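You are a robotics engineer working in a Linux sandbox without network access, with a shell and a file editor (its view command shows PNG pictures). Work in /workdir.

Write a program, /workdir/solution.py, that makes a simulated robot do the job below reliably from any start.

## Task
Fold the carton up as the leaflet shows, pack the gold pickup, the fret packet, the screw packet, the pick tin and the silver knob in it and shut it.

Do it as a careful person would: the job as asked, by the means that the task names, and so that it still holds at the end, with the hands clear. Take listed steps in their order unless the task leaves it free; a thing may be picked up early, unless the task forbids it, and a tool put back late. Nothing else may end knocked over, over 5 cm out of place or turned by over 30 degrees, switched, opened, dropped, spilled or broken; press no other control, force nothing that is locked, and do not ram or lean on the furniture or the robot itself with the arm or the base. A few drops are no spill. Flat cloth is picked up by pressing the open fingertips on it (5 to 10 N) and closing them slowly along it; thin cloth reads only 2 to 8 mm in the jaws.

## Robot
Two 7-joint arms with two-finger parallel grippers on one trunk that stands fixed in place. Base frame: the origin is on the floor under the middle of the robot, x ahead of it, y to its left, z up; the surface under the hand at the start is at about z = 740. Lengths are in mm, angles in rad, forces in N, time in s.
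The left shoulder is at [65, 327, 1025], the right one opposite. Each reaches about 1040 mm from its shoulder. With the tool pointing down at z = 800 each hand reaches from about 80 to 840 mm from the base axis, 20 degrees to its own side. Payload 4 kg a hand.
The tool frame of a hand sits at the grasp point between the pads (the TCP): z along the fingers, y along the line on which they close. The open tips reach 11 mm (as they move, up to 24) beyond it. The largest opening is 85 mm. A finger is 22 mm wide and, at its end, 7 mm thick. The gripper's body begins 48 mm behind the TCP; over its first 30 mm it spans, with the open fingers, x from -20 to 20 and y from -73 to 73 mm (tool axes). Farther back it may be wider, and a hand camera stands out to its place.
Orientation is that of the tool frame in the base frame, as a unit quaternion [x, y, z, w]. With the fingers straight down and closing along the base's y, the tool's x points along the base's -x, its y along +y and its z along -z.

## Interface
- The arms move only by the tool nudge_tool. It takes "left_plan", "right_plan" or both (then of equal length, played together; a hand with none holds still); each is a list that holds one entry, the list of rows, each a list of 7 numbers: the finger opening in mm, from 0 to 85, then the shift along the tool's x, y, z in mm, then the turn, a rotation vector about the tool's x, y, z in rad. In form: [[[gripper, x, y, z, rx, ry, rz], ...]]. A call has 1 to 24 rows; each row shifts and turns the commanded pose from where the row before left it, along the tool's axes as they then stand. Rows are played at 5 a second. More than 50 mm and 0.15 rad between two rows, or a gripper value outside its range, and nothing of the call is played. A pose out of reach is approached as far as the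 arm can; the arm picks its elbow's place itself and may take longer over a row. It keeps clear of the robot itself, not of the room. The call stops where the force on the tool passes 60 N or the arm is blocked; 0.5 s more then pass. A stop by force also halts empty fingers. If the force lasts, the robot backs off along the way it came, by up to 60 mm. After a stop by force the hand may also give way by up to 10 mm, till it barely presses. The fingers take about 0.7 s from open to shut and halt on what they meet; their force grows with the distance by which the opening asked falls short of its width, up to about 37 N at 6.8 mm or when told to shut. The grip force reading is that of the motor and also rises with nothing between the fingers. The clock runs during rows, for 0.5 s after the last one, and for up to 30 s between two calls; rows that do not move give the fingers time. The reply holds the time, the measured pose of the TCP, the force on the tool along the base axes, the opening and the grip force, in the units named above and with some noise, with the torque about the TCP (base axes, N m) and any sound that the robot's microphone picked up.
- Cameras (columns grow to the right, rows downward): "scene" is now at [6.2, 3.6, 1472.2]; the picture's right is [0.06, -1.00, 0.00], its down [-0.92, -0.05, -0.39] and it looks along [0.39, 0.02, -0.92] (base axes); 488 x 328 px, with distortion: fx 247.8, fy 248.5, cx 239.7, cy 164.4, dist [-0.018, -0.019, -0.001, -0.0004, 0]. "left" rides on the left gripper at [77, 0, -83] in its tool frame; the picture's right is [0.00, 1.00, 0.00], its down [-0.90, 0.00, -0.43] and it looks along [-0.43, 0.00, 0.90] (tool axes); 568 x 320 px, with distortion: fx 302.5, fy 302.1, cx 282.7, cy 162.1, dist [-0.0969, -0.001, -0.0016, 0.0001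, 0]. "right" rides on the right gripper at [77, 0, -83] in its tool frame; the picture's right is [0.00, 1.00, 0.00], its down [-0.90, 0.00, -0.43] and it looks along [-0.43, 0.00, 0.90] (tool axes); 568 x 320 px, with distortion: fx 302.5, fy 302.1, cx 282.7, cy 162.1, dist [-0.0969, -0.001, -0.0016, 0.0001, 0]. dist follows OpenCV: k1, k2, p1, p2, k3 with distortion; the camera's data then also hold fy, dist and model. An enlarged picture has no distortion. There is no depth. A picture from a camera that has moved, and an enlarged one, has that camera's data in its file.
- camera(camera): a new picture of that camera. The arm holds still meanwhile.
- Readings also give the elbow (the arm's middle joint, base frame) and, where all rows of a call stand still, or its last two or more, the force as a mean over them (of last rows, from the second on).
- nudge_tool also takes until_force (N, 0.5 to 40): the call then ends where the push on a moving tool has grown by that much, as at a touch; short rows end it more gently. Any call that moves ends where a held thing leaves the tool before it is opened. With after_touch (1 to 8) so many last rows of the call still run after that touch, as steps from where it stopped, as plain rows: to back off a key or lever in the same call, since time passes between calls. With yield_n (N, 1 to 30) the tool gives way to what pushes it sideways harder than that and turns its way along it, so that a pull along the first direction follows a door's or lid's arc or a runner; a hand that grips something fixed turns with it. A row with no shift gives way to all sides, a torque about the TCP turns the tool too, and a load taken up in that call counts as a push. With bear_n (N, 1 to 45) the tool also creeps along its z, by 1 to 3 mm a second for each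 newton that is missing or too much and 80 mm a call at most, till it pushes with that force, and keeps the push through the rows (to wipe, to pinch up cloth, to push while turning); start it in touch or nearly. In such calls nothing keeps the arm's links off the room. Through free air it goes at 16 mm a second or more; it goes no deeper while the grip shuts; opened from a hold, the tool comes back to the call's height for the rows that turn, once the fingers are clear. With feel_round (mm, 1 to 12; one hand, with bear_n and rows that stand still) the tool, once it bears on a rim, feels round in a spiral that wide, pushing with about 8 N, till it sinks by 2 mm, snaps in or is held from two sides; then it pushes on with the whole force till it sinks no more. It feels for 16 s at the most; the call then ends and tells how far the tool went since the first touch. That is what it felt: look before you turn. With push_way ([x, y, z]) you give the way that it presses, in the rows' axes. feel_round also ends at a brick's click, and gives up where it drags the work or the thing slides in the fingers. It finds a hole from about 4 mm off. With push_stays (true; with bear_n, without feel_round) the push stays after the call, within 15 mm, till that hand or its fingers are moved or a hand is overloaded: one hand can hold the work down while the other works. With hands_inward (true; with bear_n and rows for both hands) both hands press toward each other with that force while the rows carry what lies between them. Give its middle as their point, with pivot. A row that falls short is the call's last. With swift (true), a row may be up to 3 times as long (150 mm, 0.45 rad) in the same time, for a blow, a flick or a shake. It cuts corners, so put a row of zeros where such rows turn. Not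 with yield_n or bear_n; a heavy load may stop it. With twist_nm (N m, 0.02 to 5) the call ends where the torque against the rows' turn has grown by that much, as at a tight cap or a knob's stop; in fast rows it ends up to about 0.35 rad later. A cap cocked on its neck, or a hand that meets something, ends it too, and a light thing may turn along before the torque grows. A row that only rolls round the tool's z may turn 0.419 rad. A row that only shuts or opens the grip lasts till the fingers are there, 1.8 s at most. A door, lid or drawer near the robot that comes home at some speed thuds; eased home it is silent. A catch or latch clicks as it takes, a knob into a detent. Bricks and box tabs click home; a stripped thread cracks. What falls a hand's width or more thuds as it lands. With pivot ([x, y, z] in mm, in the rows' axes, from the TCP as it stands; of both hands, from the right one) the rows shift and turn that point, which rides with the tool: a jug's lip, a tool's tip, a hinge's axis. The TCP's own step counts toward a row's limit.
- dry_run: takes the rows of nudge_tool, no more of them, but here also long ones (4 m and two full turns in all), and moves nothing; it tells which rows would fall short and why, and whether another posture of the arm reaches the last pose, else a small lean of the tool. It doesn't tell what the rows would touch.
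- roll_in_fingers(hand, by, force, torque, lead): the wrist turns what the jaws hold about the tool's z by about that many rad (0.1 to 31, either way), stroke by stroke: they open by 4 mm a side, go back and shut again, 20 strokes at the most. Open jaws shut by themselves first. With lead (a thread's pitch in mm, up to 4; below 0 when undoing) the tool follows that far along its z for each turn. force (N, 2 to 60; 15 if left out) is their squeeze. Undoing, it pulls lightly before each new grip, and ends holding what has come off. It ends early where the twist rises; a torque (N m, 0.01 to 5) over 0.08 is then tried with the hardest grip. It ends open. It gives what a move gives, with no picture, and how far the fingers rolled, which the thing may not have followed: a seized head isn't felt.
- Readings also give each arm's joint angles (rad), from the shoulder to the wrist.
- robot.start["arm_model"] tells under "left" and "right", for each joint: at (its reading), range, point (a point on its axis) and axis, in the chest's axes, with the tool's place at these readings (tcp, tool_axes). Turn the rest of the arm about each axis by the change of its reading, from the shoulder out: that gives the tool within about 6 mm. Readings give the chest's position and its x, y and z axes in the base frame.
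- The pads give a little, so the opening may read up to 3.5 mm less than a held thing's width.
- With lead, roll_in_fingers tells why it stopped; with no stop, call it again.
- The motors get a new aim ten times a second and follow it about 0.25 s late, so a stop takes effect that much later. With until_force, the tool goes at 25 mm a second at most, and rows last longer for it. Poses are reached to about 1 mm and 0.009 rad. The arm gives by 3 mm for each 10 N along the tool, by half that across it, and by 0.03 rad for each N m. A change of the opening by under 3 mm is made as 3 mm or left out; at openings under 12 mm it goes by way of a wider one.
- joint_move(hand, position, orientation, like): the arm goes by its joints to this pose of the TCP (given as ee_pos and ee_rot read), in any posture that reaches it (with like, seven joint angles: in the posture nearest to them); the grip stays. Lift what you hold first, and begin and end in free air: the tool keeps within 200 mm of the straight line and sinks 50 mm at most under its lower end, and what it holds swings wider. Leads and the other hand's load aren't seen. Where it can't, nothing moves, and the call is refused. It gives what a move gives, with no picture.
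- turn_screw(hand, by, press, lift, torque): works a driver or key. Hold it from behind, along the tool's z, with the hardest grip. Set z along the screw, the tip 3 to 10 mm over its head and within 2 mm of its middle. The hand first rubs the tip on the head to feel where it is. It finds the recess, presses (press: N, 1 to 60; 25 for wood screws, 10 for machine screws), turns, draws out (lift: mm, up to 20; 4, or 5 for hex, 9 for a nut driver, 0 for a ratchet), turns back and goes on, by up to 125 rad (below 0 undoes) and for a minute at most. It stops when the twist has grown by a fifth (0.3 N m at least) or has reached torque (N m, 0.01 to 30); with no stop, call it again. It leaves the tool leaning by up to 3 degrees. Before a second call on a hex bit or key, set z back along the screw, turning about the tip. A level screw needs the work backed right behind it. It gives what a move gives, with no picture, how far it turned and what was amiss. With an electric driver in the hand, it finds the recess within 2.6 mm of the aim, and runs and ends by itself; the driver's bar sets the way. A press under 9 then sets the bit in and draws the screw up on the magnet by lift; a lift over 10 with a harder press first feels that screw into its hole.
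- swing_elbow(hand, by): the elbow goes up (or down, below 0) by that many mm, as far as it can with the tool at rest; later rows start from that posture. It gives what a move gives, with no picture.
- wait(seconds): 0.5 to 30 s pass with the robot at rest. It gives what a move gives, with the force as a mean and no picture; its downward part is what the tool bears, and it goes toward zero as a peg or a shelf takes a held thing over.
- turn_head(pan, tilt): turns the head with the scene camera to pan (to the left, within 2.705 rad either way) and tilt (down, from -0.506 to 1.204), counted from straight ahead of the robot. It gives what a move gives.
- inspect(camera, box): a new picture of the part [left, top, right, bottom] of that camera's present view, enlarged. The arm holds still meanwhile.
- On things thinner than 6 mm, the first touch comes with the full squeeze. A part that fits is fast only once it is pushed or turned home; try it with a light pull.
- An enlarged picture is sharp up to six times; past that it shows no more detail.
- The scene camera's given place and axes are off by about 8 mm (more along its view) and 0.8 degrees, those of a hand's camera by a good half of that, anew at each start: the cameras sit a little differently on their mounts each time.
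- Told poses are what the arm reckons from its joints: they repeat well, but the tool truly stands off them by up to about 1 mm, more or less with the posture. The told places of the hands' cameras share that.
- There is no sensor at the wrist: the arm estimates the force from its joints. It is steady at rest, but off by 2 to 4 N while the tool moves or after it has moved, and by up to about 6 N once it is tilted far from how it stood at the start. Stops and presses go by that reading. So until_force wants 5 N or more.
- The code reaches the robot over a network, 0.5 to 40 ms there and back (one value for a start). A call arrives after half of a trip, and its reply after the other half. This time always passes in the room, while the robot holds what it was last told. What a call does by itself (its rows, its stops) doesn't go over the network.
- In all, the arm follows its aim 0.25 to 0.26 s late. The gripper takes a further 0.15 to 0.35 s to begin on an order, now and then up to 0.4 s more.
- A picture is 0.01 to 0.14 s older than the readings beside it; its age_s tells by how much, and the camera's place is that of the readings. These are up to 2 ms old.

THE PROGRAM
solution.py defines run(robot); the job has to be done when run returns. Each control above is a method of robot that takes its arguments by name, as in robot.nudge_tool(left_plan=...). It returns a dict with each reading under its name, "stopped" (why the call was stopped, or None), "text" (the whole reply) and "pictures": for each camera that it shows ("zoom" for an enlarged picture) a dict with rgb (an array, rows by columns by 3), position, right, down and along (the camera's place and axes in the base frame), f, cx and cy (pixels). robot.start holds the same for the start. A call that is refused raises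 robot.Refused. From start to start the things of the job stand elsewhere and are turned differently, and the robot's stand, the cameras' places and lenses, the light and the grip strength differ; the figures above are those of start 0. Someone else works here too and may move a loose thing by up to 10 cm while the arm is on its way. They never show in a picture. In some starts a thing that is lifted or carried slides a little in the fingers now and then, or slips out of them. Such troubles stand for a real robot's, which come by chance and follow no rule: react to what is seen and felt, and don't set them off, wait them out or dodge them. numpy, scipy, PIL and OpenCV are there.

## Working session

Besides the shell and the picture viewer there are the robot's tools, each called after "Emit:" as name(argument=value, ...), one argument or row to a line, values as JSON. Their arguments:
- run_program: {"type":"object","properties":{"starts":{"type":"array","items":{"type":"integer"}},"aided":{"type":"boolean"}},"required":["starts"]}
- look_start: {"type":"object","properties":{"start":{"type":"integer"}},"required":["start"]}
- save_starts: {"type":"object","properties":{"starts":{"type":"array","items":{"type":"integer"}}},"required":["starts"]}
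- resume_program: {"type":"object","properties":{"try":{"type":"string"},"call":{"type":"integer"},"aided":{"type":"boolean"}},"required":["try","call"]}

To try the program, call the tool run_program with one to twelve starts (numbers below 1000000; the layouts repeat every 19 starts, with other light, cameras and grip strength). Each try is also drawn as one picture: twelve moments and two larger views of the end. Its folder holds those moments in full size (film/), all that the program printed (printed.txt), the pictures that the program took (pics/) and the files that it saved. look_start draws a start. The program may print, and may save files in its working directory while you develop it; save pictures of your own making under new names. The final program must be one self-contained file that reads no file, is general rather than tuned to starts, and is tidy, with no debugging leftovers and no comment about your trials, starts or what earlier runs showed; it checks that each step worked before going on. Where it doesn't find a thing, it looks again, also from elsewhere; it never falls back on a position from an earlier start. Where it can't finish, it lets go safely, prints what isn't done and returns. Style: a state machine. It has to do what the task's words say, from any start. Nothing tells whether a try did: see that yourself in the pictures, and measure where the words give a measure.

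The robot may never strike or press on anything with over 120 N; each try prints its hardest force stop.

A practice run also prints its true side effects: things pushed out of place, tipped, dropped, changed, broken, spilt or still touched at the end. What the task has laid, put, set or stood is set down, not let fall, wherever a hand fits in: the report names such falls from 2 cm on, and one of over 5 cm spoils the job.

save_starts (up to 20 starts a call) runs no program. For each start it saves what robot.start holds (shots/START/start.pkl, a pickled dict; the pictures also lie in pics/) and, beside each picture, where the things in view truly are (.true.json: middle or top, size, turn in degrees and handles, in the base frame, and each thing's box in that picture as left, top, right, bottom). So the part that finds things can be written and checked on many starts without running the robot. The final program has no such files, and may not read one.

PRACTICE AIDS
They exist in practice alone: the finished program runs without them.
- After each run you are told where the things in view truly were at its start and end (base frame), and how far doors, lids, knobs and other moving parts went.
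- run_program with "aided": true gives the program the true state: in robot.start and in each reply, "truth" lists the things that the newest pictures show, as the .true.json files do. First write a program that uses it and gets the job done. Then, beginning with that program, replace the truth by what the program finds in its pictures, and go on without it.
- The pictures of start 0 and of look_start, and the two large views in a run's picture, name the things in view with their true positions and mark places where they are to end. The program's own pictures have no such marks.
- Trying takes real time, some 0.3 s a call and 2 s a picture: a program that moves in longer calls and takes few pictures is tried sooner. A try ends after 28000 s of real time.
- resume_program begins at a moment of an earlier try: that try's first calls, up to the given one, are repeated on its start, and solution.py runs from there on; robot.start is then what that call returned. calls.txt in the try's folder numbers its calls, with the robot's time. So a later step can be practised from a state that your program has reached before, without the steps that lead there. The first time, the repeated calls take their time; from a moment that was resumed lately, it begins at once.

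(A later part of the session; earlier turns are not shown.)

Emit:
run_program(
  starts=[123,124,125,129,130,131,142,126],
  aided=true,
)

```text
start 123: the program ran to its end; ended at 660 s after 313 calls; force stops 0; side effects: none; picture: runs/061_start123/film.png
truly, at the start (base frame, mm): carton middle [400.0, 131.0, 741.0], turned -69.0 degrees; gold pickup middle [499.0, -292.0, 751.0], turned 4.0 degrees; carton inside top [402.0, 132.0, 743.0], turned -69.0 degrees; fret packet middle [347.0, -146.0, 749.0], turned -157.0 degrees; screw packet middle [484.0, -117.0, 750.0], turned -26.0 degrees; pick tin middle [348.0, -243.0, 748.0], turned 36.0 degrees; silver knob middle [512.0, -184.0, 750.0], turned -5.0 degrees; thumbwheel post middle [440.0, -394.0, 760.0], turned -90.0 degrees; thumbwheel post middle [440.0, -438.0, 760.0], turned -90.0 degrees; saddle bridge middle [510.0, -460.0, 746.0], turned 0.0 degrees; gold tailpiece middle [562.0, -460.0, 747.0], turned 0.0 degrees; knurled gold stud middle [440.0, -482.0, 756.0], turned -90.0 degrees; amber volume knob middle [370.0, -375.0, 748.0], turned -90.0 degrees; black tone knob middle [370.0, -431.0, 748.0], turned -90.0 degrees; knurled gold stud middle [440.0, -526.0, 756.0], turned -90.0 degrees; carton right side middle [445.0, 15.0, 741.0], turned to 0.0 degrees (shut 90.0, open 0.0)
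truly, at the end (base frame, mm): carton middle [398.0, 167.0, 741.0], turned -86.0 degrees; gold pickup middle [409.0, 225.0, 754.0], turned 94.0 degrees; carton inside top [400.0, 167.0, 743.0], turned -86.0 degrees; fret packet middle [408.0, 170.0, 752.0], turned 4.0 degrees; screw packet middle [377.0, 109.0, 753.0], turned 4.0 degrees; pick tin middle [430.0, 113.0, 751.0], turned 50.0 degrees; silver knob middle [361.0, 216.0, 753.0], turned 15.0 degrees; carton left lid wing middle [395.0, 263.0, 771.0], turned to 94.6 degrees (shut 90.0, open 0.0); carton left side middle [391.0, 269.0, 765.0], turned to 89.1 degrees (shut 90.0, open 0.0); carton left back ear middle [456.0, 247.0, 765.0], turned to 94.7 degrees (shut 90.0, open 0.0); carton right lid wing middle [408.0, 72.0, 771.0], turned to 95.7 degrees (shut 90.0, open 0.0); carton right side middle [405.0, 66.0, 765.0], turned to 89.1 degrees (shut 90.0, open 0.0); carton right front ear middle [337.0, 90.0, 766.0], turned to 89.6 degrees (shut 90.0, open 0.0); carton right back ear middle [466.0, 96.0, 765.0], turned to 94.6 degrees (shut 90.0, open 0.0); carton lid middle [405.0, 168.0, 789.0], turned to 91.7 degrees (shut 90.0, open 0.0); carton wall top middle [332.0, 163.0, 789.0], turned to 85.8 degrees (shut 90.0, open 0.0)
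truly, parts that move: carton right side turns from 90 (shut) to 0 (open) degrees: 0 at the start, 0 to 142.6 on the way, 89.1 at the end; carton front wall turns from 90 (shut) to 0 (open) degrees: -0 at the start, -0.1 to 95 on the way, 89.4 at the end; carton wall top turns from 90 (shut) to 0 (open) degrees: -0 at the start, -0 to 87.8 on the way, 85.8 at the end; carton inner wall turns from 90 (shut) to 0 (open) degrees: -0 at the start, -0 to 109.9 on the way, 93.3 at the end; carton back wall turns from 90 (shut) to 0 (open) degrees: -0 at the start, -0.1 to 90.7 on the way, 88.5 at the end; carton right front ear turns from 90 (shut) to 0 (open) degrees: -0 at the start, -18.3 to 151.6 on the way, 89.6 at the end; carton left side turns from 90 (shut) to 0 (open) degrees: 0 at the start, 0 to 146.7 on the way, 89.1 at the end; carton left front ear turns from 90 (shut) to 0 (open) degrees: -0 at the start, -27.9 to 149.6 on the way, 89.6 at the end
pack: the pick tin isn't in the jaws
1001s LBE=95 LW=95 LS=89 L=92 RBE=95 RFE=90 RW=96 RS=89 WT=86 {'calibrating the cameras': 1, 'taking the pick tin': 2}

start 124: the program ran to its end; ended at 738 s after 350 calls; force stops 0; side effects: none; picture: runs/061_start124/film.png
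truly, at the start (base frame, mm): carton middle [468.0, 109.0, 741.0], turned -75.0 degrees; gold pickup middle [630.0, -161.0, 751.0], turned -102.0 degrees; carton inside top [470.0, 109.0, 743.0], turned -75.0 degrees; fret packet middle [752.0, -92.0, 749.0], turned 15.0 degrees; screw packet middle [800.0, -213.0, 750.0], turned -80.0 degrees; pick tin middle [825.0, 114.0, 748.0], turned -79.0 degrees; silver knob middle [781.0, 58.0, 750.0], turned 146.0 degrees; carton left back ear middle [526.0, 253.0, 741.0], turned to 0.0 degrees (shut 90.0, open 0.0); carton left side middle [437.0, 230.0, 741.0], turned to 0.0 degrees (shut 90.0, open 0.0); carton back wall middle [558.0, 132.0, 741.0], turned to -0.0 degrees (shut 90.0, open 0.0); carton left lid wing middle [617.0, 266.0, 741.0], turned to 0.0 degrees (shut 90.0, open 0.0); carton left front ear middle [345.0, 206.0, 741.0], turned to -0.0 degrees (shut 90.0, open 0.0); carton lid middle [643.0, 154.0, 741.0], turned to -0.0 degrees (shut 90.0, open 0.0); carton front wall middle [379.0, 85.0, 741.0], turned to -0.0 degrees (shut 90.0, open 0.0); carton wall top middle [353.0, 78.0, 741.0], turned to -0.0 degrees (shut 90.0, open 0.0); carton inner wall middle [327.0, 72.0, 741.0], turned to -0.0 degrees (shut 90.0, open 0.0)
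truly, at the end (base frame, mm): carton middle [400.0, 173.0, 741.0], turned -87.0 degrees; gold pickup middle [413.0, 233.0, 754.0], turned -87.0 degrees; carton inside top [402.0, 173.0, 743.0], turned -87.0 degrees; fret packet middle [412.0, 177.0, 752.0], turned -177.0 degrees; screw packet middle [380.0, 117.0, 753.0], turned 3.0 degrees; pick tin middle [431.0, 119.0, 751.0], turned -61.0 degrees; silver knob middle [363.0, 223.0, 753.0], turned 165.0 degrees; carton left lid wing middle [398.0, 269.0, 771.0], turned to 94.3 degrees (shut 90.0, open 0.0); carton left side middle [395.0, 275.0, 765.0], turned to 89.1 degrees (shut 90.0, open 0.0); carton right side middle [405.0, 71.0, 765.0], turned to 89.1 degrees (shut 90.0, open 0.0); carton right lid wing middle [408.0, 79.0, 771.0], turned to 98.9 degrees (shut 90.0, open 0.0); carton left back ear middle [460.0, 252.0, 765.0], turned to 94.2 degrees (shut 90.0, open 0.0); carton left front ear middle [330.0, 242.0, 765.0], turned to 89.6 degrees (shut 90.0, open 0.0); care case middle [407.0, 583.0, 756.0], turned -45.0 degrees; carton right front ear middle [338.0, 97.0, 765.0], turned to 89.6 degrees (shut 90.0, open 0.0); carton right back ear middle [468.0, 101.0, 765.0], turned to 93.1 degrees (shut 90.0, open 0.0)
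truly, parts that move: carton left back ear turns from 90 (shut) to 0 (open) degrees: 0 at the start, -27.9 to 163.7 on the way, 94.2 at the end; carton left side turns from 90 (shut) to 0 (open) degrees: 0 at the start, 0 to 146.4 on the way, 89.1 at the end; carton back wall turns from 90 (shut) to 0 (open) degrees: -0 at the start, -0.1 to 90.7 on the way, 90.1 at the end; carton left lid wing turns from 90 (shut) to 0 (open) degrees: 0 at the start, 0 to 164.2 on the way, 94.3 at the end; carton left front ear turns from 90 (shut) to 0 (open) degrees: -0 at the start, -27.9 to 151.5 on the way, 89.6 at the end; carton lid turns from 90 (shut) to 0 (open) degrees: -0 at the start, -1.3 to 91.2 on the way, 91.2 at the end; carton front wall turns from 90 (shut) to 0 (open) degrees: -0 at the start, -0.1 to 94.6 on the way, 89.4 at the end; carton wall top turns from 90 (shut) to 0 (open) degrees: -0 at the start, -0 to 86.4 on the way, 84.6 at the end
pack: a finger met something beside the fret packet
1110s LBE=94 LFE=90 LW=94 LS=89 RBE=93 RFE=90 RW=99 RS=89 {'calibrating the cameras': 1, 'taking the fret packet': 2, 'taking the silver knob': 1, 'taking the screw packet': 1, 'taking the pick tin': 1}

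start 125: the program ran to its end; ended at 705 s after 355 calls; force stops 0; side effects: none; picture: runs/061_start125/film.png
truly, at the start (base frame, mm): carton middle [431.0, 157.0, 741.0], turned -57.0 degrees; gold pickup middle [485.0, -200.0, 751.0], turned 147.0 degrees; carton inside top [433.0, 158.0, 743.0], turned -57.0 degrees; fret packet middle [347.0, -183.0, 749.0], turned -162.0 degrees; screw packet middle [368.0, -115.0, 750.0], turned -85.0 degrees; pick tin middle [469.0, -96.0, 748.0], turned 103.0 degrees; silver knob middle [494.0, -30.0, 750.0], turned -160.0 degrees; carton lid middle [583.0, 255.0, 741.0], turned to -0.0 degrees (shut 90.0, open 0.0); carton back wall middle [509.0, 207.0, 741.0], turned to -0.0 degrees (shut 90.0, open 0.0); carton left lid wing middle [523.0, 353.0, 741.0], turned to 0.0 degrees (shut 90.0, open 0.0); carton left back ear middle [441.0, 312.0, 741.0], turned to 0.0 degrees (shut 90.0, open 0.0); carton lid flap middle [653.0, 300.0, 741.0], turned to 0.0 degrees (shut 90.0, open 0.0); thumbwheel post middle [440.0, -394.0, 760.0], turned -90.0 degrees; carton right lid wing middle [647.0, 160.0, 741.0], turned to 0.0 degrees (shut 90.0, open 0.0); carton right back ear middle [576.0, 102.0, 741.0], turned to 0.0 degrees (shut 90.0, open 0.0); amber volume knob middle [370.0, -375.0, 748.0], turned -90.0 degrees
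truly, at the end (base frame, mm): carton middle [390.0, 144.0, 741.0], turned -102.0 degrees; gold pickup middle [418.0, 198.0, 754.0], turned -102.0 degrees; carton inside top [392.0, 143.0, 743.0], turned -102.0 degrees; fret packet middle [402.0, 145.0, 752.0], turned -12.0 degrees; screw packet middle [351.0, 95.0, 753.0], turned -13.0 degrees; pick tin middle [406.0, 84.0, 751.0], turned 106.0 degrees; silver knob middle [366.0, 204.0, 753.0], turned -159.0 degrees; switch tip middle [300.0, -500.0, 749.0], turned -90.0 degrees; knurled switch nut middle [300.0, -420.0, 743.0], turned -90.0 degrees; black tone knob middle [370.0, -431.0, 748.0], turned -90.0 degrees; amber volume knob middle [370.0, -487.0, 748.0], turned -90.0 degrees; amber volume knob middle [370.0, -375.0, 748.0], turned -90.0 degrees; knurled gold stud middle [440.0, -482.0, 756.0], turned -90.0 degrees; thumbwheel post middle [440.0, -438.0, 760.0], turned -90.0 degrees; black tone knob middle [370.0, -543.0, 748.0], turned -90.0 degrees; thumbwheel post middle [440.0, -394.0, 760.0], turned -90.0 degrees
truly, parts that move: carton lid turns from 90 (shut) to 0 (open) degrees: -0 at the start, -1.4 to 92.4 on the way, 51.4 at the end; carton back wall turns from 90 (shut) to 0 (open) degrees: -0 at the start, -0.1 to 90.6 on the way, 87.3 at the end; carton left lid wing turns from 90 (shut) to 0 (open) degrees: 0 at the start, 0 to 161.8 on the way, 91 at the end; carton left back ear turns from 90 (shut) to 0 (open) degrees: 0 at the start, -27.3 to 162.4 on the way, 89.4 at the end; carton lid flap turns from 90 (shut) to 0 (open) degrees: 0 at the start, -40 to 15.2 on the way, -18.3 at the end; carton right lid wing turns from 90 (shut) to 0 (open) degrees: 0 at the start, 0 to 158.8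 on the way, 93.5 at the end; carton right back ear turns from 90 (shut) to 0 (open) degrees: 0 at the start, -21.6 to 161.9 on the way, 88.6 at the end; carton front wall turns from 90 (shut) to 0 (open) degrees: -0 at the start, -0.1 to 94.8 on the way, 89.4 at the end
fold_ears: a pose is out of reach
raise_lid: a pose is out of reach
Gave up: the carton can't be found. Not done: shut.
1120s LW=91 LS=89 {'calibrating the cameras': 1, 'raising the back wall': 1}

start 129: the program ran to its end; ended at 669 s after 329 calls; force stops 0; side effects: none; picture: runs/061_start129/film.png
truly, at the start (base frame, mm): carton middle [513.0, 245.0, 742.0], turned -61.0 degrees; gold pickup middle [465.0, -81.0, 751.0], turned 35.0 degrees; carton inside top [514.0, 246.0, 743.0], turned -61.0 degrees; fret packet middle [347.0, -82.0, 749.0], turned -91.0 degrees; screw packet middle [339.0, 6.0, 750.0], turned -176.0 degrees; pick tin middle [406.0, -3.0, 748.0], turned 93.0 degrees; silver knob middle [459.0, -200.0, 750.0], turned -52.0 degrees; carton left side middle [451.0, 354.0, 742.0], turned to -0.0 degrees (shut 90.0, open 0.0); carton left front ear middle [369.0, 308.0, 742.0], turned to -0.0 degrees (shut 90.0, open 0.0); carton front wall middle [432.0, 200.0, 742.0], turned to -0.0 degrees (shut 90.0, open 0.0); carton wall top middle [408.0, 187.0, 742.0], turned to 0.0 degrees (shut 90.0, open 0.0); carton left back ear middle [532.0, 399.0, 741.0], turned to 0.0 degrees (shut 90.0, open 0.0); carton back wall middle [593.0, 291.0, 741.0], turned to 0.0 degrees (shut 90.0, open 0.0); carton inner wall middle [385.0, 174.0, 741.0], turned to 0.0 degrees (shut 90.0, open 0.0); amber volume knob middle [420.0, -325.0, 748.0], turned -90.0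 degrees; carton right side middle [574.0, 136.0, 742.0], turned to 0.0 degrees (shut 90.0, open 0.0)
truly, at the end (base frame, mm): carton middle [395.0, 184.0, 741.0], turned -90.0 degrees; gold pickup middle [411.0, 241.0, 754.0], turned 90.0 degrees; carton inside top [397.0, 184.0, 743.0], turned -90.0 degrees; fret packet middle [404.0, 186.0, 752.0], turned 0.0 degrees; screw packet middle [371.0, 128.0, 753.0], turned -180.0 degrees; pick tin middle [422.0, 128.0, 751.0], turned 108.0 degrees; carton left lid wing middle [399.0, 280.0, 771.0], turned to 94.4 degrees (shut 90.0, open 0.0); carton left side middle [395.0, 286.0, 765.0], turned to 89.5 degrees (shut 90.0, open 0.0); carton right side middle [396.0, 82.0, 765.0], turned to 89.1 degrees (shut 90.0, open 0.0); carton right lid wing middle [400.0, 89.0, 771.0], turned to 96.4 degrees (shut 90.0, open 0.0); carton left back ear middle [460.0, 260.0, 765.0], turned to 91.1 degrees (shut 90.0, open 0.0); carton left front ear middle [329.0, 256.0, 765.0], turned to 89.6 degrees (shut 90.0, open 0.0); carton right back ear middle [461.0, 109.0, 765.0], turned to 91.0 degrees (shut 90.0, open 0.0); carton right front ear middle [330.0, 111.0, 765.0], turned to 89.6 degrees (shut 90.0, open 0.0); carton lid middle [402.0, 184.0, 789.0], turned to 92.4 degrees (shut 90.0, open 0.0); carton wall top middle [329.0, 184.0, 789.0], turned to 87.8 degrees (shut 90.0, open 0.0)
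truly, parts that move: carton left side turns from 90 (shut) to 0 (open) degrees: -0 at the start, -0 to 145.4 on the way, 89.5 at the end; carton left front ear turns from 90 (shut) to 0 (open) degrees: -0 at the start, -26.2 to 143.1 on the way, 89.6 at the end; carton front wall turns from 90 (shut) to 0 (open) degrees: -0 at the start, -0.1 to 90.5 on the way, 89.4 at the end; carton wall top turns from 90 (shut) to 0 (open) degrees: 0 at the start, 0 to 97.8 on the way, 87.8 at the end; carton left back ear turns from 90 (shut) to 0 (open) degrees: 0 at the start, -26.2 to 161.9 on the way, 91.1 at the end; carton back wall turns from 90 (shut) to 0 (open) degrees: 0 at the start, -0.1 to 90.7 on the way, 90.2 at the end; carton inner wall turns from 90 (shut) to 0 (open) degrees: 0 at the start, 0 to 109.1 on the way, 91.3 at the end; carton right side turns from 90 (shut) to 0 (open) degrees: 0 at the start, 0 to 143 on the way, 89.1 at the end
fold_ears: a pose is out of reach
1041s LBE=91 LFE=90 LW=94 LS=90 L=92 RBE=91 RFE=90 RW=96 RS=89 {'calibrating the cameras': 1}

start 130: the program ran to its end; ended at 754 s after 342 calls; force stops 0; side effects: none; picture: runs/061_start130/film.png
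truly, at the start (base frame, mm): carton middle [528.0, 75.0, 741.0], turned -178.0 degrees; gold pickup middle [260.0, 3.0, 751.0], turned -32.0 degrees; carton inside top [528.0, 73.0, 743.0], turned -178.0 degrees; fret packet middle [293.0, -329.0, 749.0], turned 144.0 degrees; screw packet middle [322.0, -158.0, 750.0], turned 55.0 degrees; pick tin middle [484.0, -284.0, 748.0], turned 23.0 degrees; silver knob middle [409.0, -280.0, 750.0], turned -110.0 degrees; thumbwheel post middle [440.0, -444.0, 760.0], turned -90.0 degrees; carton right side middle [402.0, 71.0, 741.0], turned to 0.0 degrees (shut 90.0, open 0.0); carton right back ear middle [405.0, -21.0, 741.0], turned to 0.0 degrees (shut 90.0, open 0.0); thumbwheel post middle [440.0, -488.0, 760.0], turned -90.0 degrees; knurled gold stud middle [440.0, -532.0, 756.0], turned -90.0 degrees; amber volume knob middle [370.0, -425.0, 748.0], turned -90.0 degrees; saddle bridge middle [510.0, -510.0, 746.0], turned 0.0 degrees; carton right front ear middle [400.0, 166.0, 741.0], turned to -0.0 degrees (shut 90.0, open 0.0); gold tailpiece middle [562.0, -510.0, 747.0], turned 0.0 degrees
truly, at the end (base frame, mm): carton middle [403.0, 174.0, 741.0], turned -87.0 degrees; gold pickup middle [418.0, 233.0, 754.0], turned 94.0 degrees; carton inside top [404.0, 174.0, 743.0], turned -87.0 degrees; fret packet middle [412.0, 179.0, 752.0], turned -176.0 degrees; screw packet middle [382.0, 118.0, 753.0], turned -177.0 degrees; pick tin middle [433.0, 121.0, 751.0], turned 40.0 degrees; silver knob middle [365.0, 224.0, 753.0], turned -92.0 degrees; carton left lid wing middle [401.0, 270.0, 771.0], turned to 94.0 degrees (shut 90.0, open 0.0); carton left side middle [397.0, 276.0, 765.0], turned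 to 89.1 degrees (shut 90.0, open 0.0); carton right side middle [408.0, 72.0, 765.0], turned to 89.1 degrees (shut 90.0, open 0.0); carton right lid wing middle [411.0, 80.0, 771.0], turned to 97.6 degrees (shut 90.0, open 0.0); carton left back ear middle [462.0, 253.0, 765.0], turned to 93.2 degrees (shut 90.0, open 0.0); carton left front ear middle [333.0, 243.0, 765.0], turned to 89.6 degrees (shut 90.0, open 0.0); carton right front ear middle [341.0, 98.0, 765.0], turned to 89.6 degrees (shut 90.0, open 0.0); carton right back ear middle [471.0, 103.0, 765.0], turned to 92.5 degrees (shut 90.0, open 0.0); carton lid middle [409.0, 175.0, 789.0], turned to 91.5 degrees (shut 90.0, open 0.0)
truly, parts that move: carton right side turns from 90 (shut) to 0 (open) degrees: 0 at the start, 0 to 144 on the way, 89.1 at the end; carton right back ear turns from 90 (shut) to 0 (open) degrees: 0 at the start, -22 to 161.1 on the way, 92.5 at the end; carton right front ear turns from 90 (shut) to 0 (open) degrees: -0 at the start, -22.1 to 151.8 on the way, 89.6 at the end; carton front wall turns from 90 (shut) to 0 (open) degrees: -0 at the start, -0.1 to 94.4 on the way, 89.4 at the end; carton wall top turns from 90 (shut) to 0 (open) degrees: -0 at the start, -0 to 88.3 on the way, 86.3 at the end; carton inner wall turns from 90 (shut) to 0 (open) degrees: 0 at the start, 0 to 110.4 on the way, 92.9 at the end; carton left front ear turns from 90 (shut) to 0 (open) degrees: -0 at the start, -24.1 to 151.3 on the way, 89.6 at the end; carton left side turns from 90 (shut) to 0 (open) degrees: 0 at the start, 0 to 144.7 on the way, 89.1 at the end
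1128s LBE=93 LFE=90 LW=94 LS=89 L=92 RBE=92 RFE=90 RW=98 RS=89 {'calibrating the cameras': 1, 'taking the fret packet': 1}

start 131: the program ran to its end; ended at 725 s after 341 calls; force stops 0; side effects: none; picture: runs/061_start131/film.png
truly, at the start (base frame, mm): carton middle [479.0, 164.0, 741.0], turned -27.0 degrees; gold pickup middle [715.0, -9.0, 751.0], turned -31.0 degrees; carton inside top [480.0, 165.0, 743.0], turned -27.0 degrees; fret packet middle [775.0, -112.0, 749.0], turned -98.0 degrees; screw packet middle [648.0, -63.0, 750.0], turned -15.0 degrees; pick tin middle [708.0, -182.0, 748.0], turned -91.0 degrees; silver knob middle [681.0, 82.0, 750.0], turned -171.0 degrees; carton back wall middle [522.0, 246.0, 741.0], turned to -0.0 degrees (shut 90.0, open 0.0); carton left back ear middle [410.0, 303.0, 741.0], turned to 0.0 degrees (shut 90.0, open 0.0); carton lid middle [562.0, 324.0, 741.0], turned to -0.0 degrees (shut 90.0, open 0.0); carton left side middle [368.0, 221.0, 741.0], turned to 0.0 degrees (shut 90.0, open 0.0); carton right back ear middle [632.0, 188.0, 741.0], turned to 0.0 degrees (shut 90.0, open 0.0); carton right side middle [590.0, 106.0, 741.0], turned to 0.0 degrees (shut 90.0, open 0.0); carton front wall middle [436.0, 81.0, 741.0], turned to -0.0 degrees (shut 90.0, open 0.0); carton left lid wing middle [461.0, 379.0, 741.0], turned to 0.0 degrees (shut 90.0, open 0.0); carton right lid wing middle [665.0, 274.0, 741.0], turned to 0.0 degrees (shut 90.0, open 0.0)
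truly, at the end (base frame, mm): carton middle [402.0, 224.0, 741.0], turned -88.0 degrees; gold pickup middle [416.0, 282.0, 754.0], turned 92.0 degrees; carton inside top [404.0, 224.0, 743.0], turned -88.0 degrees; fret packet middle [411.0, 227.0, 752.0], turned 2.0 degrees; screw packet middle [380.0, 168.0, 753.0], turned 3.0 degrees; pick tin middle [432.0, 170.0, 751.0], turned -75.0 degrees; silver knob middle [368.0, 274.0, 753.0], turned -155.0 degrees; carton left lid wing middle [402.0, 320.0, 772.0], turned to 94.1 degrees (shut 90.0, open 0.0); carton left side middle [398.0, 325.0, 765.0], turned to 89.2 degrees (shut 90.0, open 0.0); carton left back ear middle [465.0, 302.0, 765.0], turned to 89.4 degrees (shut 90.0, open 0.0); carton right side middle [406.0, 122.0, 765.0], turned to 89.1 degrees (shut 90.0, open 0.0); carton right lid wing middle [410.0, 129.0, 772.0], turned to 96.3 degrees (shut 90.0, open 0.0); care case middle [407.0, 654.0, 756.0], turned -45.0 degrees; carton lid middle [409.0, 224.0, 789.0], turned to 91.8 degrees (shut 90.0, open 0.0); carton wall top middle [336.0, 221.0, 789.0], turned to 88.1 degrees (shut 90.0, open 0.0); carton right front ear middle [339.0, 148.0, 765.0], turned to 89.6 degrees (shut 90.0, open 0.0)
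truly, parts that move: carton back wall turns from 90 (shut) to 0 (open) degrees: -0 at the start, -0.1 to 90.7 on the way, 87.3 at the end; carton left back ear turns from 90 (shut) to 0 (open) degrees: 0 at the start, -27.4 to 162 on the way, 89.4 at the end; carton lid turns from 90 (shut) to 0 (open) degrees: -0 at the start, -1.4 to 91.8 on the way, 91.8 at the end; carton left side turns from 90 (shut) to 0 (open) degrees: 0 at the start, 0 to 145.9 on the way, 89.2 at the end; carton right back ear turns from 90 (shut) to 0 (open) degrees: 0 at the start, -23 to 163.1 on the way, 89.4 at the end; carton right side turns from 90 (shut) to 0 (open) degrees: 0 at the start, 0 to 144.3 on the way, 89.1 at the end; carton front wall turns from 90 (shut) to 0 (open) degrees: -0 at the start, -0.1 to 90.5 on the way, 89.4 at the end; carton left lid wing turns from 90 (shut) to 0 (open) degrees: 0 at the start, 0 to 165.2 on the way, 94.1 at the end
1112s LBE=89 LW=94 LS=89 L=92 RFE=90 RW=96 RS=89 WT=88 {'calibrating the cameras': 1, 'taking the silver knob': 1, 'taking the gold pickup': 1, 'taking the fret packet': 1}

start 142: the program ran to its end; ended at 631 s after 300 calls; force stops 0; side effects: none; picture: runs/061_start142/film.png
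truly, at the start (base frame, mm): carton middle [400.0, 131.0, 741.0], turned -69.0 degrees; gold pickup middle [499.0, -292.0, 751.0], turned 4.0 degrees; carton inside top [402.0, 132.0, 743.0], turned -69.0 degrees; fret packet middle [347.0, -146.0, 749.0], turned -157.0 degrees; screw packet middle [484.0, -117.0, 750.0], turned -26.0 degrees; pick tin middle [348.0, -243.0, 748.0], turned 36.0 degrees; silver knob middle [512.0, -184.0, 750.0], turned -5.0 degrees; carton right back ear middle [531.0, 48.0, 741.0], turned to 0.0 degrees (shut 90.0, open 0.0); carton back wall middle [487.0, 165.0, 741.0], turned to -0.0 degrees (shut 90.0, open 0.0); carton right lid wing middle [612.0, 90.0, 741.0], turned to 0.0 degrees (shut 90.0, open 0.0); carton lid middle [569.0, 196.0, 741.0], turned to -0.0 degrees (shut 90.0, open 0.0); carton right side middle [445.0, 15.0, 741.0], turned to 0.0 degrees (shut 90.0, open 0.0); carton lid flap middle [646.0, 226.0, 741.0], turned to 0.0 degrees (shut 90.0, open 0.0); carton left back ear middle [442.0, 281.0, 741.0], turned to 0.0 degrees (shut 90.0, open 0.0); carton left lid wing middle [530.0, 304.0, 741.0], turned to 0.0 degrees (shut 90.0, open 0.0); carton front wall middle [314.0, 98.0, 741.0], turned to -0.0 degrees (shut 90.0, open 0.0)
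truly, at the end (base frame, mm): carton middle [391.0, 170.0, 741.0], turned -88.0 degrees; gold pickup middle [405.0, 228.0, 754.0], turned 92.0 degrees; carton inside top [393.0, 170.0, 743.0], turned -88.0 degrees; screw packet middle [368.0, 113.0, 753.0], turned 3.0 degrees; silver knob middle [355.0, 219.0, 753.0], turned 13.0 degrees; carton left lid wing middle [392.0, 266.0, 770.0], turned to 94.3 degrees (shut 90.0, open 0.0); carton left side middle [388.0, 272.0, 765.0], turned to 89.6 degrees (shut 90.0, open 0.0); carton right side middle [395.0, 68.0, 765.0], turned to 89.6 degrees (shut 90.0, open 0.0); carton right lid wing middle [399.0, 75.0, 770.0], turned to 96.7 degrees (shut 90.0, open 0.0); carton left back ear middle [454.0, 247.0, 765.0], turned to 91.3 degrees (shut 90.0, open 0.0); carton right front ear middle [328.0, 95.0, 765.0], turned to 89.6 degrees (shut 90.0, open 0.0); carton right back ear middle [459.0, 97.0, 765.0], turned to 91.4 degrees (shut 90.0, open 0.0); carton lid middle [398.0, 170.0, 787.0], turned to 93.5 degrees (shut 90.0, open 0.0); carton wall top middle [325.0, 168.0, 789.0], turned to 89.3 degrees (shut 90.0, open 0.0); carton back wall middle [461.0, 172.0, 765.0], turned to 87.6 degrees (shut 90.0, open 0.0); carton lid flap middle [334.0, 168.0, 767.0], turned to 86.2 degrees (shut 90.0, open 0.0)
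truly, parts that move: carton right back ear turns from 90 (shut) to 0 (open) degrees: 0 at the start, -26.3 to 162.5 on the way, 91.4 at the end; carton back wall turns from 90 (shut) to 0 (open) degrees: -0 at the start, -0.1 to 90.7 on the way, 87.6 at the end; carton right lid wing turns from 90 (shut) to 0 (open) degrees: 0 at the start, 0 to 161.9 on the way, 96.7 at the end; carton lid turns from 90 (shut) to 0 (open) degrees: -0 at the start, -1.4 to 93.5 on the way, 93.5 at the end; carton right side turns from 90 (shut) to 0 (open) degrees: 0 at the start, 0 to 145.5 on the way, 89.6 at the end; carton lid flap turns from 90 (shut) to 0 (open) degrees: 0 at the start, 0 to 107.8 on the way, 86.2 at the end; carton left back ear turns from 90 (shut) to 0 (open) degrees: 0 at the start, -26.6 to 163.4 on the way, 91.3 at the end; carton left lid wing turns from 90 (shut) to 0 (open) degrees: 0 at the start, 0 to 164.6 on the way, 94.3 at the end
pack: stopped in row 3 (right hand): the held thing left the tool
pack: the fret packet isn't in the jaws
949s BW=88 LBE=91 LW=94 LS=90 L=94 RBE=91 RW=97 RS=90 WT=89 {'calibrating the cameras': 1, 'recovering in pack': 1, 'taking the fret packet': 1}

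start 126: the program ran to its end; ended at 675 s after 309 calls; force stops 0; side effects: none; picture: runs/061_start126/film.png
truly, at the start (base frame, mm): carton middle [421.0, -4.0, 741.0], turned -108.0 degrees; gold pickup middle [458.0, -215.0, 751.0], turned 95.0 degrees; carton inside top [423.0, -4.0, 743.0], turned -108.0 degrees; fret packet middle [477.0, -323.0, 749.0], turned 134.0 degrees; screw packet middle [338.0, -339.0, 750.0], turned 138.0 degrees; pick tin middle [566.0, -275.0, 748.0], turned 76.0 degrees; silver knob middle [522.0, -189.0, 750.0], turned 17.0 degrees; knurled gold stud middle [490.0, -532.0, 756.0], turned -90.0 degrees; thumbwheel post middle [490.0, -488.0, 760.0], turned -90.0 degrees; saddle bridge middle [560.0, -510.0, 746.0], turned 0.0 degrees; knurled gold stud middle [490.0, -576.0, 756.0], turned -90.0 degrees; thumbwheel post middle [490.0, -444.0, 760.0], turned -90.0 degrees; gold tailpiece middle [612.0, -510.0, 747.0], turned 0.0 degrees; amber volume knob middle [420.0, -537.0, 748.0], turned -90.0 degrees; black tone knob middle [420.0, -481.0, 748.0], turned -90.0 degrees; black tone knob middle [420.0, -593.0, 748.0], turned -90.0 degrees
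truly, at the end (base frame, mm): carton middle [391.0, 170.0, 741.0], turned -89.0 degrees; gold pickup middle [405.0, 227.0, 754.0], turned 91.0 degrees; carton inside top [392.0, 170.0, 743.0], turned -89.0 degrees; fret packet middle [401.0, 171.0, 752.0], turned -179.0 degrees; screw packet middle [368.0, 112.0, 753.0], turned -179.0 degrees; pick tin middle [421.0, 114.0, 751.0], turned 92.0 degrees; silver knob middle [357.0, 220.0, 753.0], turned 33.0 degrees; carton left lid wing middle [393.0, 266.0, 771.0], turned to 94.5 degrees (shut 90.0, open 0.0); carton left side middle [389.0, 272.0, 765.0], turned to 89.1 degrees (shut 90.0, open 0.0); carton right lid wing middle [396.0, 74.0, 771.0], turned to 93.8 degrees (shut 90.0, open 0.0); carton right side middle [392.0, 68.0, 765.0], turned to 89.1 degrees (shut 90.0, open 0.0); carton left back ear middle [453.0, 246.0, 765.0], turned to 95.0 degrees (shut 90.0, open 0.0); carton left front ear middle [324.0, 242.0, 765.0], turned to 89.6 degrees (shut 90.0, open 0.0); carton right back ear middle [455.0, 95.0, 765.0], turned to 95.0 degrees (shut 90.0, open 0.0); carton right front ear middle [326.0, 97.0, 766.0], turned to 89.6 degrees (shut 90.0, open 0.0); carton lid middle [397.0, 170.0, 789.0], turned to 91.6 degrees (shut 90.0, open 0.0)
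truly, parts that move: carton front wall turns from 90 (shut) to 0 (open) degrees: -0 at the start, -0 to 94.5 on the way, 89.4 at the end; carton wall top turns from 90 (shut) to 0 (open) degrees: -0 at the start, -0 to 88.6 on the way, 86.7 at the end; carton inner wall turns from 90 (shut) to 0 (open) degrees: -0 at the start, -0 to 109.5 on the way, 92.4 at the end; carton left side turns from 90 (shut) to 0 (open) degrees: 0 at the start, 0 to 145.5 on the way, 89.1 at the end; carton left front ear turns from 90 (shut) to 0 (open) degrees: -0 at the start, -26.3 to 151.3 on the way, 89.6 at the end; carton right side turns from 90 (shut) to 0 (open) degrees: 0 at the start, 0 to 144.2 on the way, 89.1 at the end; carton right front ear turns from 90 (shut) to 0 (open) degrees: -0 at the start, -22.6 to 153.3 on the way, 89.6 at the end; carton back wall turns from 90 (shut) to 0 (open) degrees: -0 at the start, -0.1 to 90.7 on the way, 88.1 at the end
980s LBE=95 LFE=90 LW=94 LS=89 L=92 RBE=95 RFE=90 RW=94 RS=89 {'calibrating the cameras': 1}
```

```bash
cd /workdir; for r in runs/061_*; do echo "#### $r"; grep -E "BAD|HITCH|STOP|   >|joints" $r/log.txt | grep -v "click" | cut -c1-260 | head -14; done
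```

```text
#### runs/061_start123
   STOP 103 roll_front:1562 < lock_front:1589 stopped in row 23 (right hand): the held thing left the tool; the commanded pose is now the measured one
   HITCH the pick tin isn't in the jaws
   STOP 305 tuck_lid:1720 < shut:1685 stopped in row 3 (left hand): the held thing left the tool; the commanded pose is now the measured one
#### runs/061_start124
   joints 38 fly:183 < park:1213 < look:1252 < fold_sides:1520 right [168. -38. 115.  95.  36.  71. 119.]
   STOP 98 roll_front:1562 < lock_front:1589 stopped in row 23 (right hand): the held thing left the tool; the commanded pose is now the measured one
   STOP 205 pick:1438 < _p:1801 < pack:1656 stopped in row 5 (right hand): the force on the tool changed by as much as was asked; the commanded pose now l
   HITCH a finger met something beside the fret packet
   STOP 342 tuck_lid:1720 < shut:1685 stopped in row 4 (left hand): the held thing left the tool; the commanded pose is now the measured one
#### runs/061_start125
   > 74 crease_ear:1359 < ear_due:1533 < fold_ears:1540 right hand out of reach, approached as far as the arm can: row 7 (row 7: joint 4 at its end (1 is at the shoulder); short by 8.0 mm and 0.017 rad)
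   joints 74 crease_ear:1359 < ear_due:1533 < fold_ears:1540 right [ 42.  85. -20.   3.  17.  97. 150.]
   > 75 crease_ear:1359 < ear_due:1533 < fold_ears:1540 right hand out of reach, approached as far as the arm can: row 1 (row 1: joint 4 at its end (1 is at the shoulder); short by 22.0 mm and 0.052 rad)
   joints 75 crease_ear:1359 < ear_due:1533 < fold_ears:1540 right [ 42.  84. -20.   4.  17.  96. 150.]
   > 76 crease_ear:1359 < ear_due:1533 < fold_ears:1540 right hand out of reach, approached as far as the arm can: row 1 (row 1: joint 4 at its end (1 is at the shoulder); short by 30.0 mm and 0.087 rad)
   joints 76 crease_ear:1359 < ear_due:1533 < fold_ears:1540 right [ 42.  85. -18.   3.  15.  97. 150.]
   > 77 crease_ear:1359 < ear_due:1533 < fold_ears:1540 right hand out of reach, approached as far as the arm can: row 1 (row 1: joint 4 at its end (1 is at the shoulder); short by 20.0 mm and 0.052 rad)
   joints 77 crease_ear:1359 < ear_due:1533 < fold_ears:1540 right [ 43.  85. -17.   2.  13.  99. 149.]
   > 80 crease_ear:1363 < ear_due:1533 < fold_ears:1540 right hand out of reach, approached as far as the arm can: row 2 (row 2: joint 4 at its end (1 is at the shoulder); short by 6.0 mm and 0.0 rad)
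   joints 80 crease_ear:1363 < ear_due:1533 < fold_ears:1540 right [ 44.  84. -18.   4.  12. 100. 147.]
   > 81 crease_ear:1363 < ear_due:1533 < fold_ears:1540 right hand out of reach, approached as far as the arm can: row 1 (row 1: joint 4 at its end (1 is at the shoulder); short by 17.0 mm and 0.0 rad)
   joints 81 crease_ear:1363 < ear_due:1533 < fold_ears:1540 right [ 44.  85. -18.   2.  12. 101. 147.]
   > 82 crease_ear:1363 < ear_due:1533 < fold_ears:1540 right hand out of reach, approached as far as the arm can: row 1 (row 1: joint 4 at its end (1 is at the shoulder); short by 30.0 mm and 0.035 rad)
   joints 82 crease_ear:1363 < ear_due:1533 < fold_ears:1540 right [ 44.  85. -17.   2.  12. 101. 147.]
#### runs/061_start126
   STOP 112 roll_front:1562 < lock_front:1589 stopped in row 23 (right hand): the held thing left the tool; the commanded pose is now the measured one
   STOP 113 roll_front:1562 < lock_front:1589 stopped in row 2 (right hand): the held thing left the tool; the commanded pose is now the measured one
   joints 172 raise_lid:1633 left [-24.  26. -64. 144. 104.  46.  53.]
   STOP 301 tuck_lid:1720 < shut:1685 stopped in row 4 (left hand): the held thing left the tool; the commanded pose is now the measured one
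#### runs/061_start129
   joints 21 fly:183 < drag_blank:1376 < bring:1408 < place_blank:1517 left [-12.  24. -11. 132.  -8.  22. 172.]
   > 74 crease_ear:1359 < ear_due:1533 < fold_ears:1540 right hand out of reach, approached as far as the arm can: row 7 (row 7: joint 4 at its end (1 is at the shoulder); short by 4.0 mm and 0.017 rad)
   joints 74 crease_ear:1359 < ear_due:1533 < fold_ears:1540 right [ 39.  84.  -7.   3.   4.  97. 140.]
   > 75 crease_ear:1359 < ear_due:1533 < fold_ears:1540 right hand out of reach, approached as far as the arm can: row 1 (row 1: joint 4 at its end (1 is at the shoulder); short by 17.0 mm and 0.052 rad)
   joints 75 crease_ear:1359 < ear_due:1533 < fold_ears:1540 right [ 39.  84.  -7.   4.   3.  96. 140.]
   > 76 crease_ear:1359 < ear_due:1533 < fold_ears:1540 right hand out of reach, approached as far as the arm can: row 1 (row 1: joint 4 at its end (1 is at the shoulder); short by 28.0 mm and 0.07 rad)
   joints 76 crease_ear:1359 < ear_due:1533 < fold_ears:1540 right [ 39.  85.  -6.   2.   2.  98. 139.]
   > 77 crease_ear:1359 < ear_due:1533 < fold_ears:1540 right hand out of reach, approached as far as the arm can: row 1 (row 1: joint 4 at its end (1 is at the shoulder); short by 19.0 mm and 0.035 rad)
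   joints 77 crease_ear:1359 < ear_due:1533 < fold_ears:1540 right [ 40.  85.  -6.   2.   1.  99. 138.]
   > 80 crease_ear:1363 < ear_due:1533 < fold_ears:1540 right hand out of reach, approached as far as the arm can: row 2 (row 2: joint 4 at its end (1 is at the shoulder); short by 7.0 mm and 0.0 rad)
   joints 80 crease_ear:1363 < ear_due:1533 < fold_ears:1540 right [ 41.  85.  -7.   1.   1. 101. 137.]
   > 81 crease_ear:1363 < ear_due:1533 < fold_ears:1540 right hand out of reach, approached as far as the arm can: row 1 (row 1: joint 4 at its end (1 is at the shoulder); short by 17.0 mm and 0.017 rad)
   joints 81 crease_ear:1363 < ear_due:1533 < fold_ears:1540 right [ 41.  85.  -7.   2.   0. 100. 137.]
   > 82 crease_ear:1363 < ear_due:1533 < fold_ears:1540 right hand out of reach, approached as far as the arm can: row 1 (row 1: joint 4 at its end (1 is at the shoulder); short by 24.0 mm and 0.017 rad)
#### runs/061_start130
   STOP 150 roll_front:1568 < lock_front:1589 stopped in row 3 (right hand): the held thing left the tool; the commanded pose is now the measured one
   STOP 334 tuck_lid:1720 < shut:1685 stopped in row 4 (left hand): the held thing left the tool; the commanded pose is now the measured one
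#### runs/061_start131
      LS 72/80 BAD
   STOP 126 roll_front:1562 < lock_front:1589 stopped in row 19 (right hand): the held thing left the tool; the commanded pose is now the measured one
   joints 190 raise_lid:1633 left [-41.  29. -69. 145. 109.  45.  59.]
#### runs/061_start142
      FW 45/37 WT 27/None IW 6/6 BAD
   STOP 103 roll_front:1562 < lock_front:1589 stopped in row 24 (right hand): the held thing left the tool; the commanded pose is now the measured one
   joints 167 raise_lid:1633 left [-24.  27. -65. 144. 102.  48.  53.]
   STOP 204 set_down:1458 < pack:1659 stopped in row 3 (right hand): the held thing left the tool; the commanded pose is now the measured one
   HITCH stopped in row 3 (right hand): the held thing left the tool
   HITCH the fret packet isn't in the jaws
```

```bash
cd /workdir; grep -vE "joints|   >|items|trim" runs/061_start125/log.txt | cut -c1-170 | sed -n 1,125p
```

```text
== survey call 0 t=0
   fit [438.7 163.5 -57. ] share 0.93 err [7.7 6.5 0. ] tilt 0 | 
   fit [438.6 163.6 -57. ] share 0.95 err [7.6 6.6 0. ] tilt 0 | 
   fit [431.8 158.7 -57.3] share 0.36 err [ 0.8  1.7 -0.3] tilt 0 | 
   fit [430.7 156.8 -57.1] share 0.88 err [-0.3 -0.2 -0.1] tilt 0 | 
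   fit [430.7 156.8 -57.1] share 0.93 err [-0.3 -0.2 -0.1] tilt 0 | 
== place_blank call 15 t=30
   fit [430.8 156.7 -57.1] share 0.93 err [-0.2 -0.3 -0.1] tilt 0 | 
   route [450.8 216.7 -77.1] 14 unfit 32.8 risk 57 []
   drag [ 18.9  56.7 -18.9] [-120.    94.3] [120.  -97.1]
== place_blank call 23 t=49
   fit [448.8 208.8 -74.7] share 0.90 err [-1.2 -0.2  0.3] tilt 0 | 
   route [450.8 216.7 -77.1] 3 unfit 36.3 risk 100 []
   drag [ 2.   7.9 -2.4] [-120.    0.] [120.  -97.1]
== place_blank call 31 t=64
   fit [451.5 216.9 -77.1] share 0.90 err [-1.5 -0.1 -0.1] tilt 0 | 
   route [450.8 216.7 -77.1] 1 unfit 36.3 risk 100 []
   fit [451.5 216.9 -77.1] share 0.90 err [-1.5 -0.1 -0.1] tilt 0 | 
   fit [451.1 217.  -77. ] share 0.86 err [-1.9 -0.  -0. ] tilt 0 | 
   fit [451.1 217.  -77. ] share 0.85 err [-1.9 -0.  -0. ] tilt 0 | 
   fit [451.1 217.  -77. ] share 0.90 err [-1.9 -0.  -0. ] tilt 0 | 
== fold_sides call 45 t=87
   fit [451.1 216.9 -77.1] share 0.90 err [-1.9 -0.1 -0.1] tilt 0 | 
== fold_sides call 54 t=117
   fit [451.9 217.  -77. ] share 0.86 err [-1.1 -0.  -0. ] tilt 0 | LBE=-12 LFE=-12 LS=87
      LS 86/87 
   force 57 pin:1317 < take_up:1327 < crease:1342 < fold_sides:1524 {'left': 37, 'right': 1}
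   force 58 take_up:1332 < crease:1342 < fold_sides:1524 {'left': 45, 'right': 13}
   force 59 take_up:1333 < crease:1342 < fold_sides:1524 {'left': 45, 'right': 1}
   force 60 take_up:1334 < crease:1342 < fold_sides:1524 {'left': 40, 'right': 4}
   force 61 crease:1343 < fold_sides:1524 {'left': 40, 'right': 12}
   force 63 crease:1348 < fold_sides:1524 {'left': 40, 'right': 1}
== fold_sides call 63 t=147
   fit [451.9 216.4 -76.9] share 0.80 err [-1.1 -0.6  0.1] tilt 0 | LBE=-12 LFE=-12 LS=86 RBE=-8 RFE=-8 RS=85
      LS 86/86 
      RS 86/85 
== fold_ears call 65 t=150
   fit [451.9 216.4 -76.9] share 0.78 err [-1.1 -0.6  0.1] tilt 0 | LBE=-12 LFE=-12 LS=86 RBE=-8 RFE=-8 RS=85
      LS 86/86 
      RS 86/85 
== fold_ears call 70 t=168
   fit [452.3 216.8 -76.9] share 0.79 err [-1.7 -0.2  0.1] tilt 0 | LBE=96 LFE=-12 LS=79 RBE=-8 RFE=-8 RS=85
      LS 78/79 
      RS 86/85 
      LBE 94/96 
   HITCH a pose is out of reach
== fold_ears call 108 t=218
   fit [451.3 217.2 -76.9] share 0.79 err [-1.7  0.2  0.1] tilt 0 | LBE=96 LFE=-12 LS=79 RBE=95 RFE=-8 RS=77
      LS 78/79 
      RS 76/77 
      LBE 94/96 
      RBE 94/95 
== fold_ears call 113 t=232
   fit [451.8 217.8 -77. ] share 0.82 err [-1.2 -0.2  0. ] tilt 0 | LBE=96 LFE=77 LS=83 RBE=95 RFE=-8 RS=77
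      LS 82/83 
      RS 76/77 
      LFE 78/77 
      LBE 94/96 
      RBE 92/95 
== fold_ears call 118 t=245
   fit [451.7 217.9 -76.9] share 0.84 err [-1.3 -0.1  0.1] tilt 0 | LBE=96 LFE=77 LS=83 RBE=95 RFE=78 RS=82
      LS 82/83 
      RS 82/82 
      LFE 78/77 
      RFE 80/78 
      LBE 94/96 
      RBE 92/95 
== raise_front call 120 t=247
   fit [451.7 218.  -76.9] share 0.84 err [-1.3  0.   0.1] tilt 0 | LBE=96 LFE=77 LS=83 RBE=95 RFE=78 RS=82
== raise_front call 128 t=266
   fit [453.1 217.1 -76.6] share 0.87 err [-0.9 -0.9  0.4] tilt 0 | IW=6 LBE=96 LFE=78 LS=78 RBE=95 RFE=78 RS=78
      FW 51/48 WT 27/None IW 6/6 
== lock_front call 130 t=269
   fit [453.1 217.  -76.7] share 0.87 err [-0.9 -1.   0.3] tilt 0 | IW=6 LBE=96 LFE=78 LS=78 RBE=95 RFE=78 RS=78
      FW 51/48 WT 27/None IW 6/6 
   STOP 135 roll_front:1562 < lock_front:1589 stopped in row 24 (right hand): the held thing left the tool; the commanded pose is now the measured one
== lock_front call 148 t=305
   fit [453.5 216.2 -77.4] share 0.87 err [-1.5 -0.8  0.6] tilt 0 | LBE=95 LFE=90 LS=89 RBE=95 RFE=90 RS=89 WT=89
      FW 90/90 WT 80/89 IW 100/None 
== place_box call 150 t=308
   fit [453.5 216.6 -77.5] share 0.96 err [-1.5 -0.4  0.5] tilt 0 | LFE=90 LS=89
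   route [383.5 216.6 -89.5] 15 unfit 1.0 risk 100 []
== place_box call 160 t=326
   fit [382.8 227.2 -81.3] share 0.95 err [-1.2 -0.8  0.7] tilt 0 | LFE=90 LS=89
   route [383.5 216.6 -89.5] 4 unfit 1.0 risk 4 []
== place_box call 170 t=343
   fit [382.9 216.6 -89.4] share 1.00 err [-1.1 -0.4  0.6] tilt 0 | LFE=90 LS=89
   route [383.5 216.6 -89.5] 1 unfit 1.0 risk 0 []
== crease_lid call 176 t=348
   fit [382.9 216.6 -89.4] share 1.00 err [-1.1 -0.4  0.6] tilt 0 | IW=90 LBE=95 LFE=90 LS=89 RBE=95 RFE=90 RS=89 WT=89
      LBE 94/95 
      RBE 94/95 
== crease_lid call 185 t=380
   fit [383.4 216.9 -89.8] share 1.00 err [-0.6 -1.1  0.2] tilt 0 | IW=90 LBE=95 LFE=90 LW=97 LS=89 RBE=95 RFE=90 RS=89 WT=89
      LBE 96/95 
      RBE 94/95 
      LW 98/97 
== crease_lid call 194 t=412
   fit [383.5 216.1 -89.7] share 1.00 err [-0.5 -0.9  0.3] tilt 0 | IW=90 LBE=95 LFE=90 LW=97 LS=89 RBE=95 RFE=90 RS=89 WT=89
      LBE 96/95 
      RBE 94/95 
      LW 98/97 
      RW 84/None 
== crease_lid call 202 t=431
   fit [378.8 210.3 -87.3] share 1.00 err [-1.2 -0.7 -0.3] tilt 0 | IW=90 LBE=95 LFE=90 LW=97 LS=89 RBE=95 RFE=90 RS=89 WT=89
      LBE 96/95 
      RBE 94/95 
      LW 98/97 
      RW 84/None 
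      F 76/None 
== raise_lid call 204 t=436
   fit [378.7 210.4 -87.4] share 1.00 err [-1.3 -0.6 -0.4] tilt 0 | IW=90 LBE=95 LFE=90 LW=97 LS=89 RBE=95 RFE=90 RS=89 WT=89
   HITCH a pose is out of reach
== raise_lid call 218 t=462
   fit [379.  210.8 -87.4] share 1.00 err [-1.  -0.2  0.6] tilt 0 | IW=90 LBE=95 LFE=90 LW=95 LS=89 RBE=95 RFE=90 RS=89 WT=89
      BW 20/None L 0/None F 48/None 
== raise_lid call 226 t=486
   fit [376.  213.4 -85.4] share 0.99 err [-1.  -0.6  0.6] tilt 0 | LBE=95 LFE=90 LW=91 LS=89 RBE=95 RFE=90 RW=95 RS=89 WT=89
      BW 40/None L 0/None F 48/None 
== pack call 228 t=489
   fit [375.8 213.2 -85.4] share 0.99 err [-1.2 -0.8  0.6] tilt 0 | LFE=90 LS=89
   pick silver knob [493.2 -29.7   0. ] yaw -105 (0, 0) 19 45
   moved silver knob [494.0, -30.0, 750.0] -> [339.0, 262.0, 753.0] tilt 0
== pack call 245 t=516
   fit [375.9 213.2 -85.4] share 0.99 err [-1.1 -0.8  0.6] tilt 0 | LFE=90 LS=89
```

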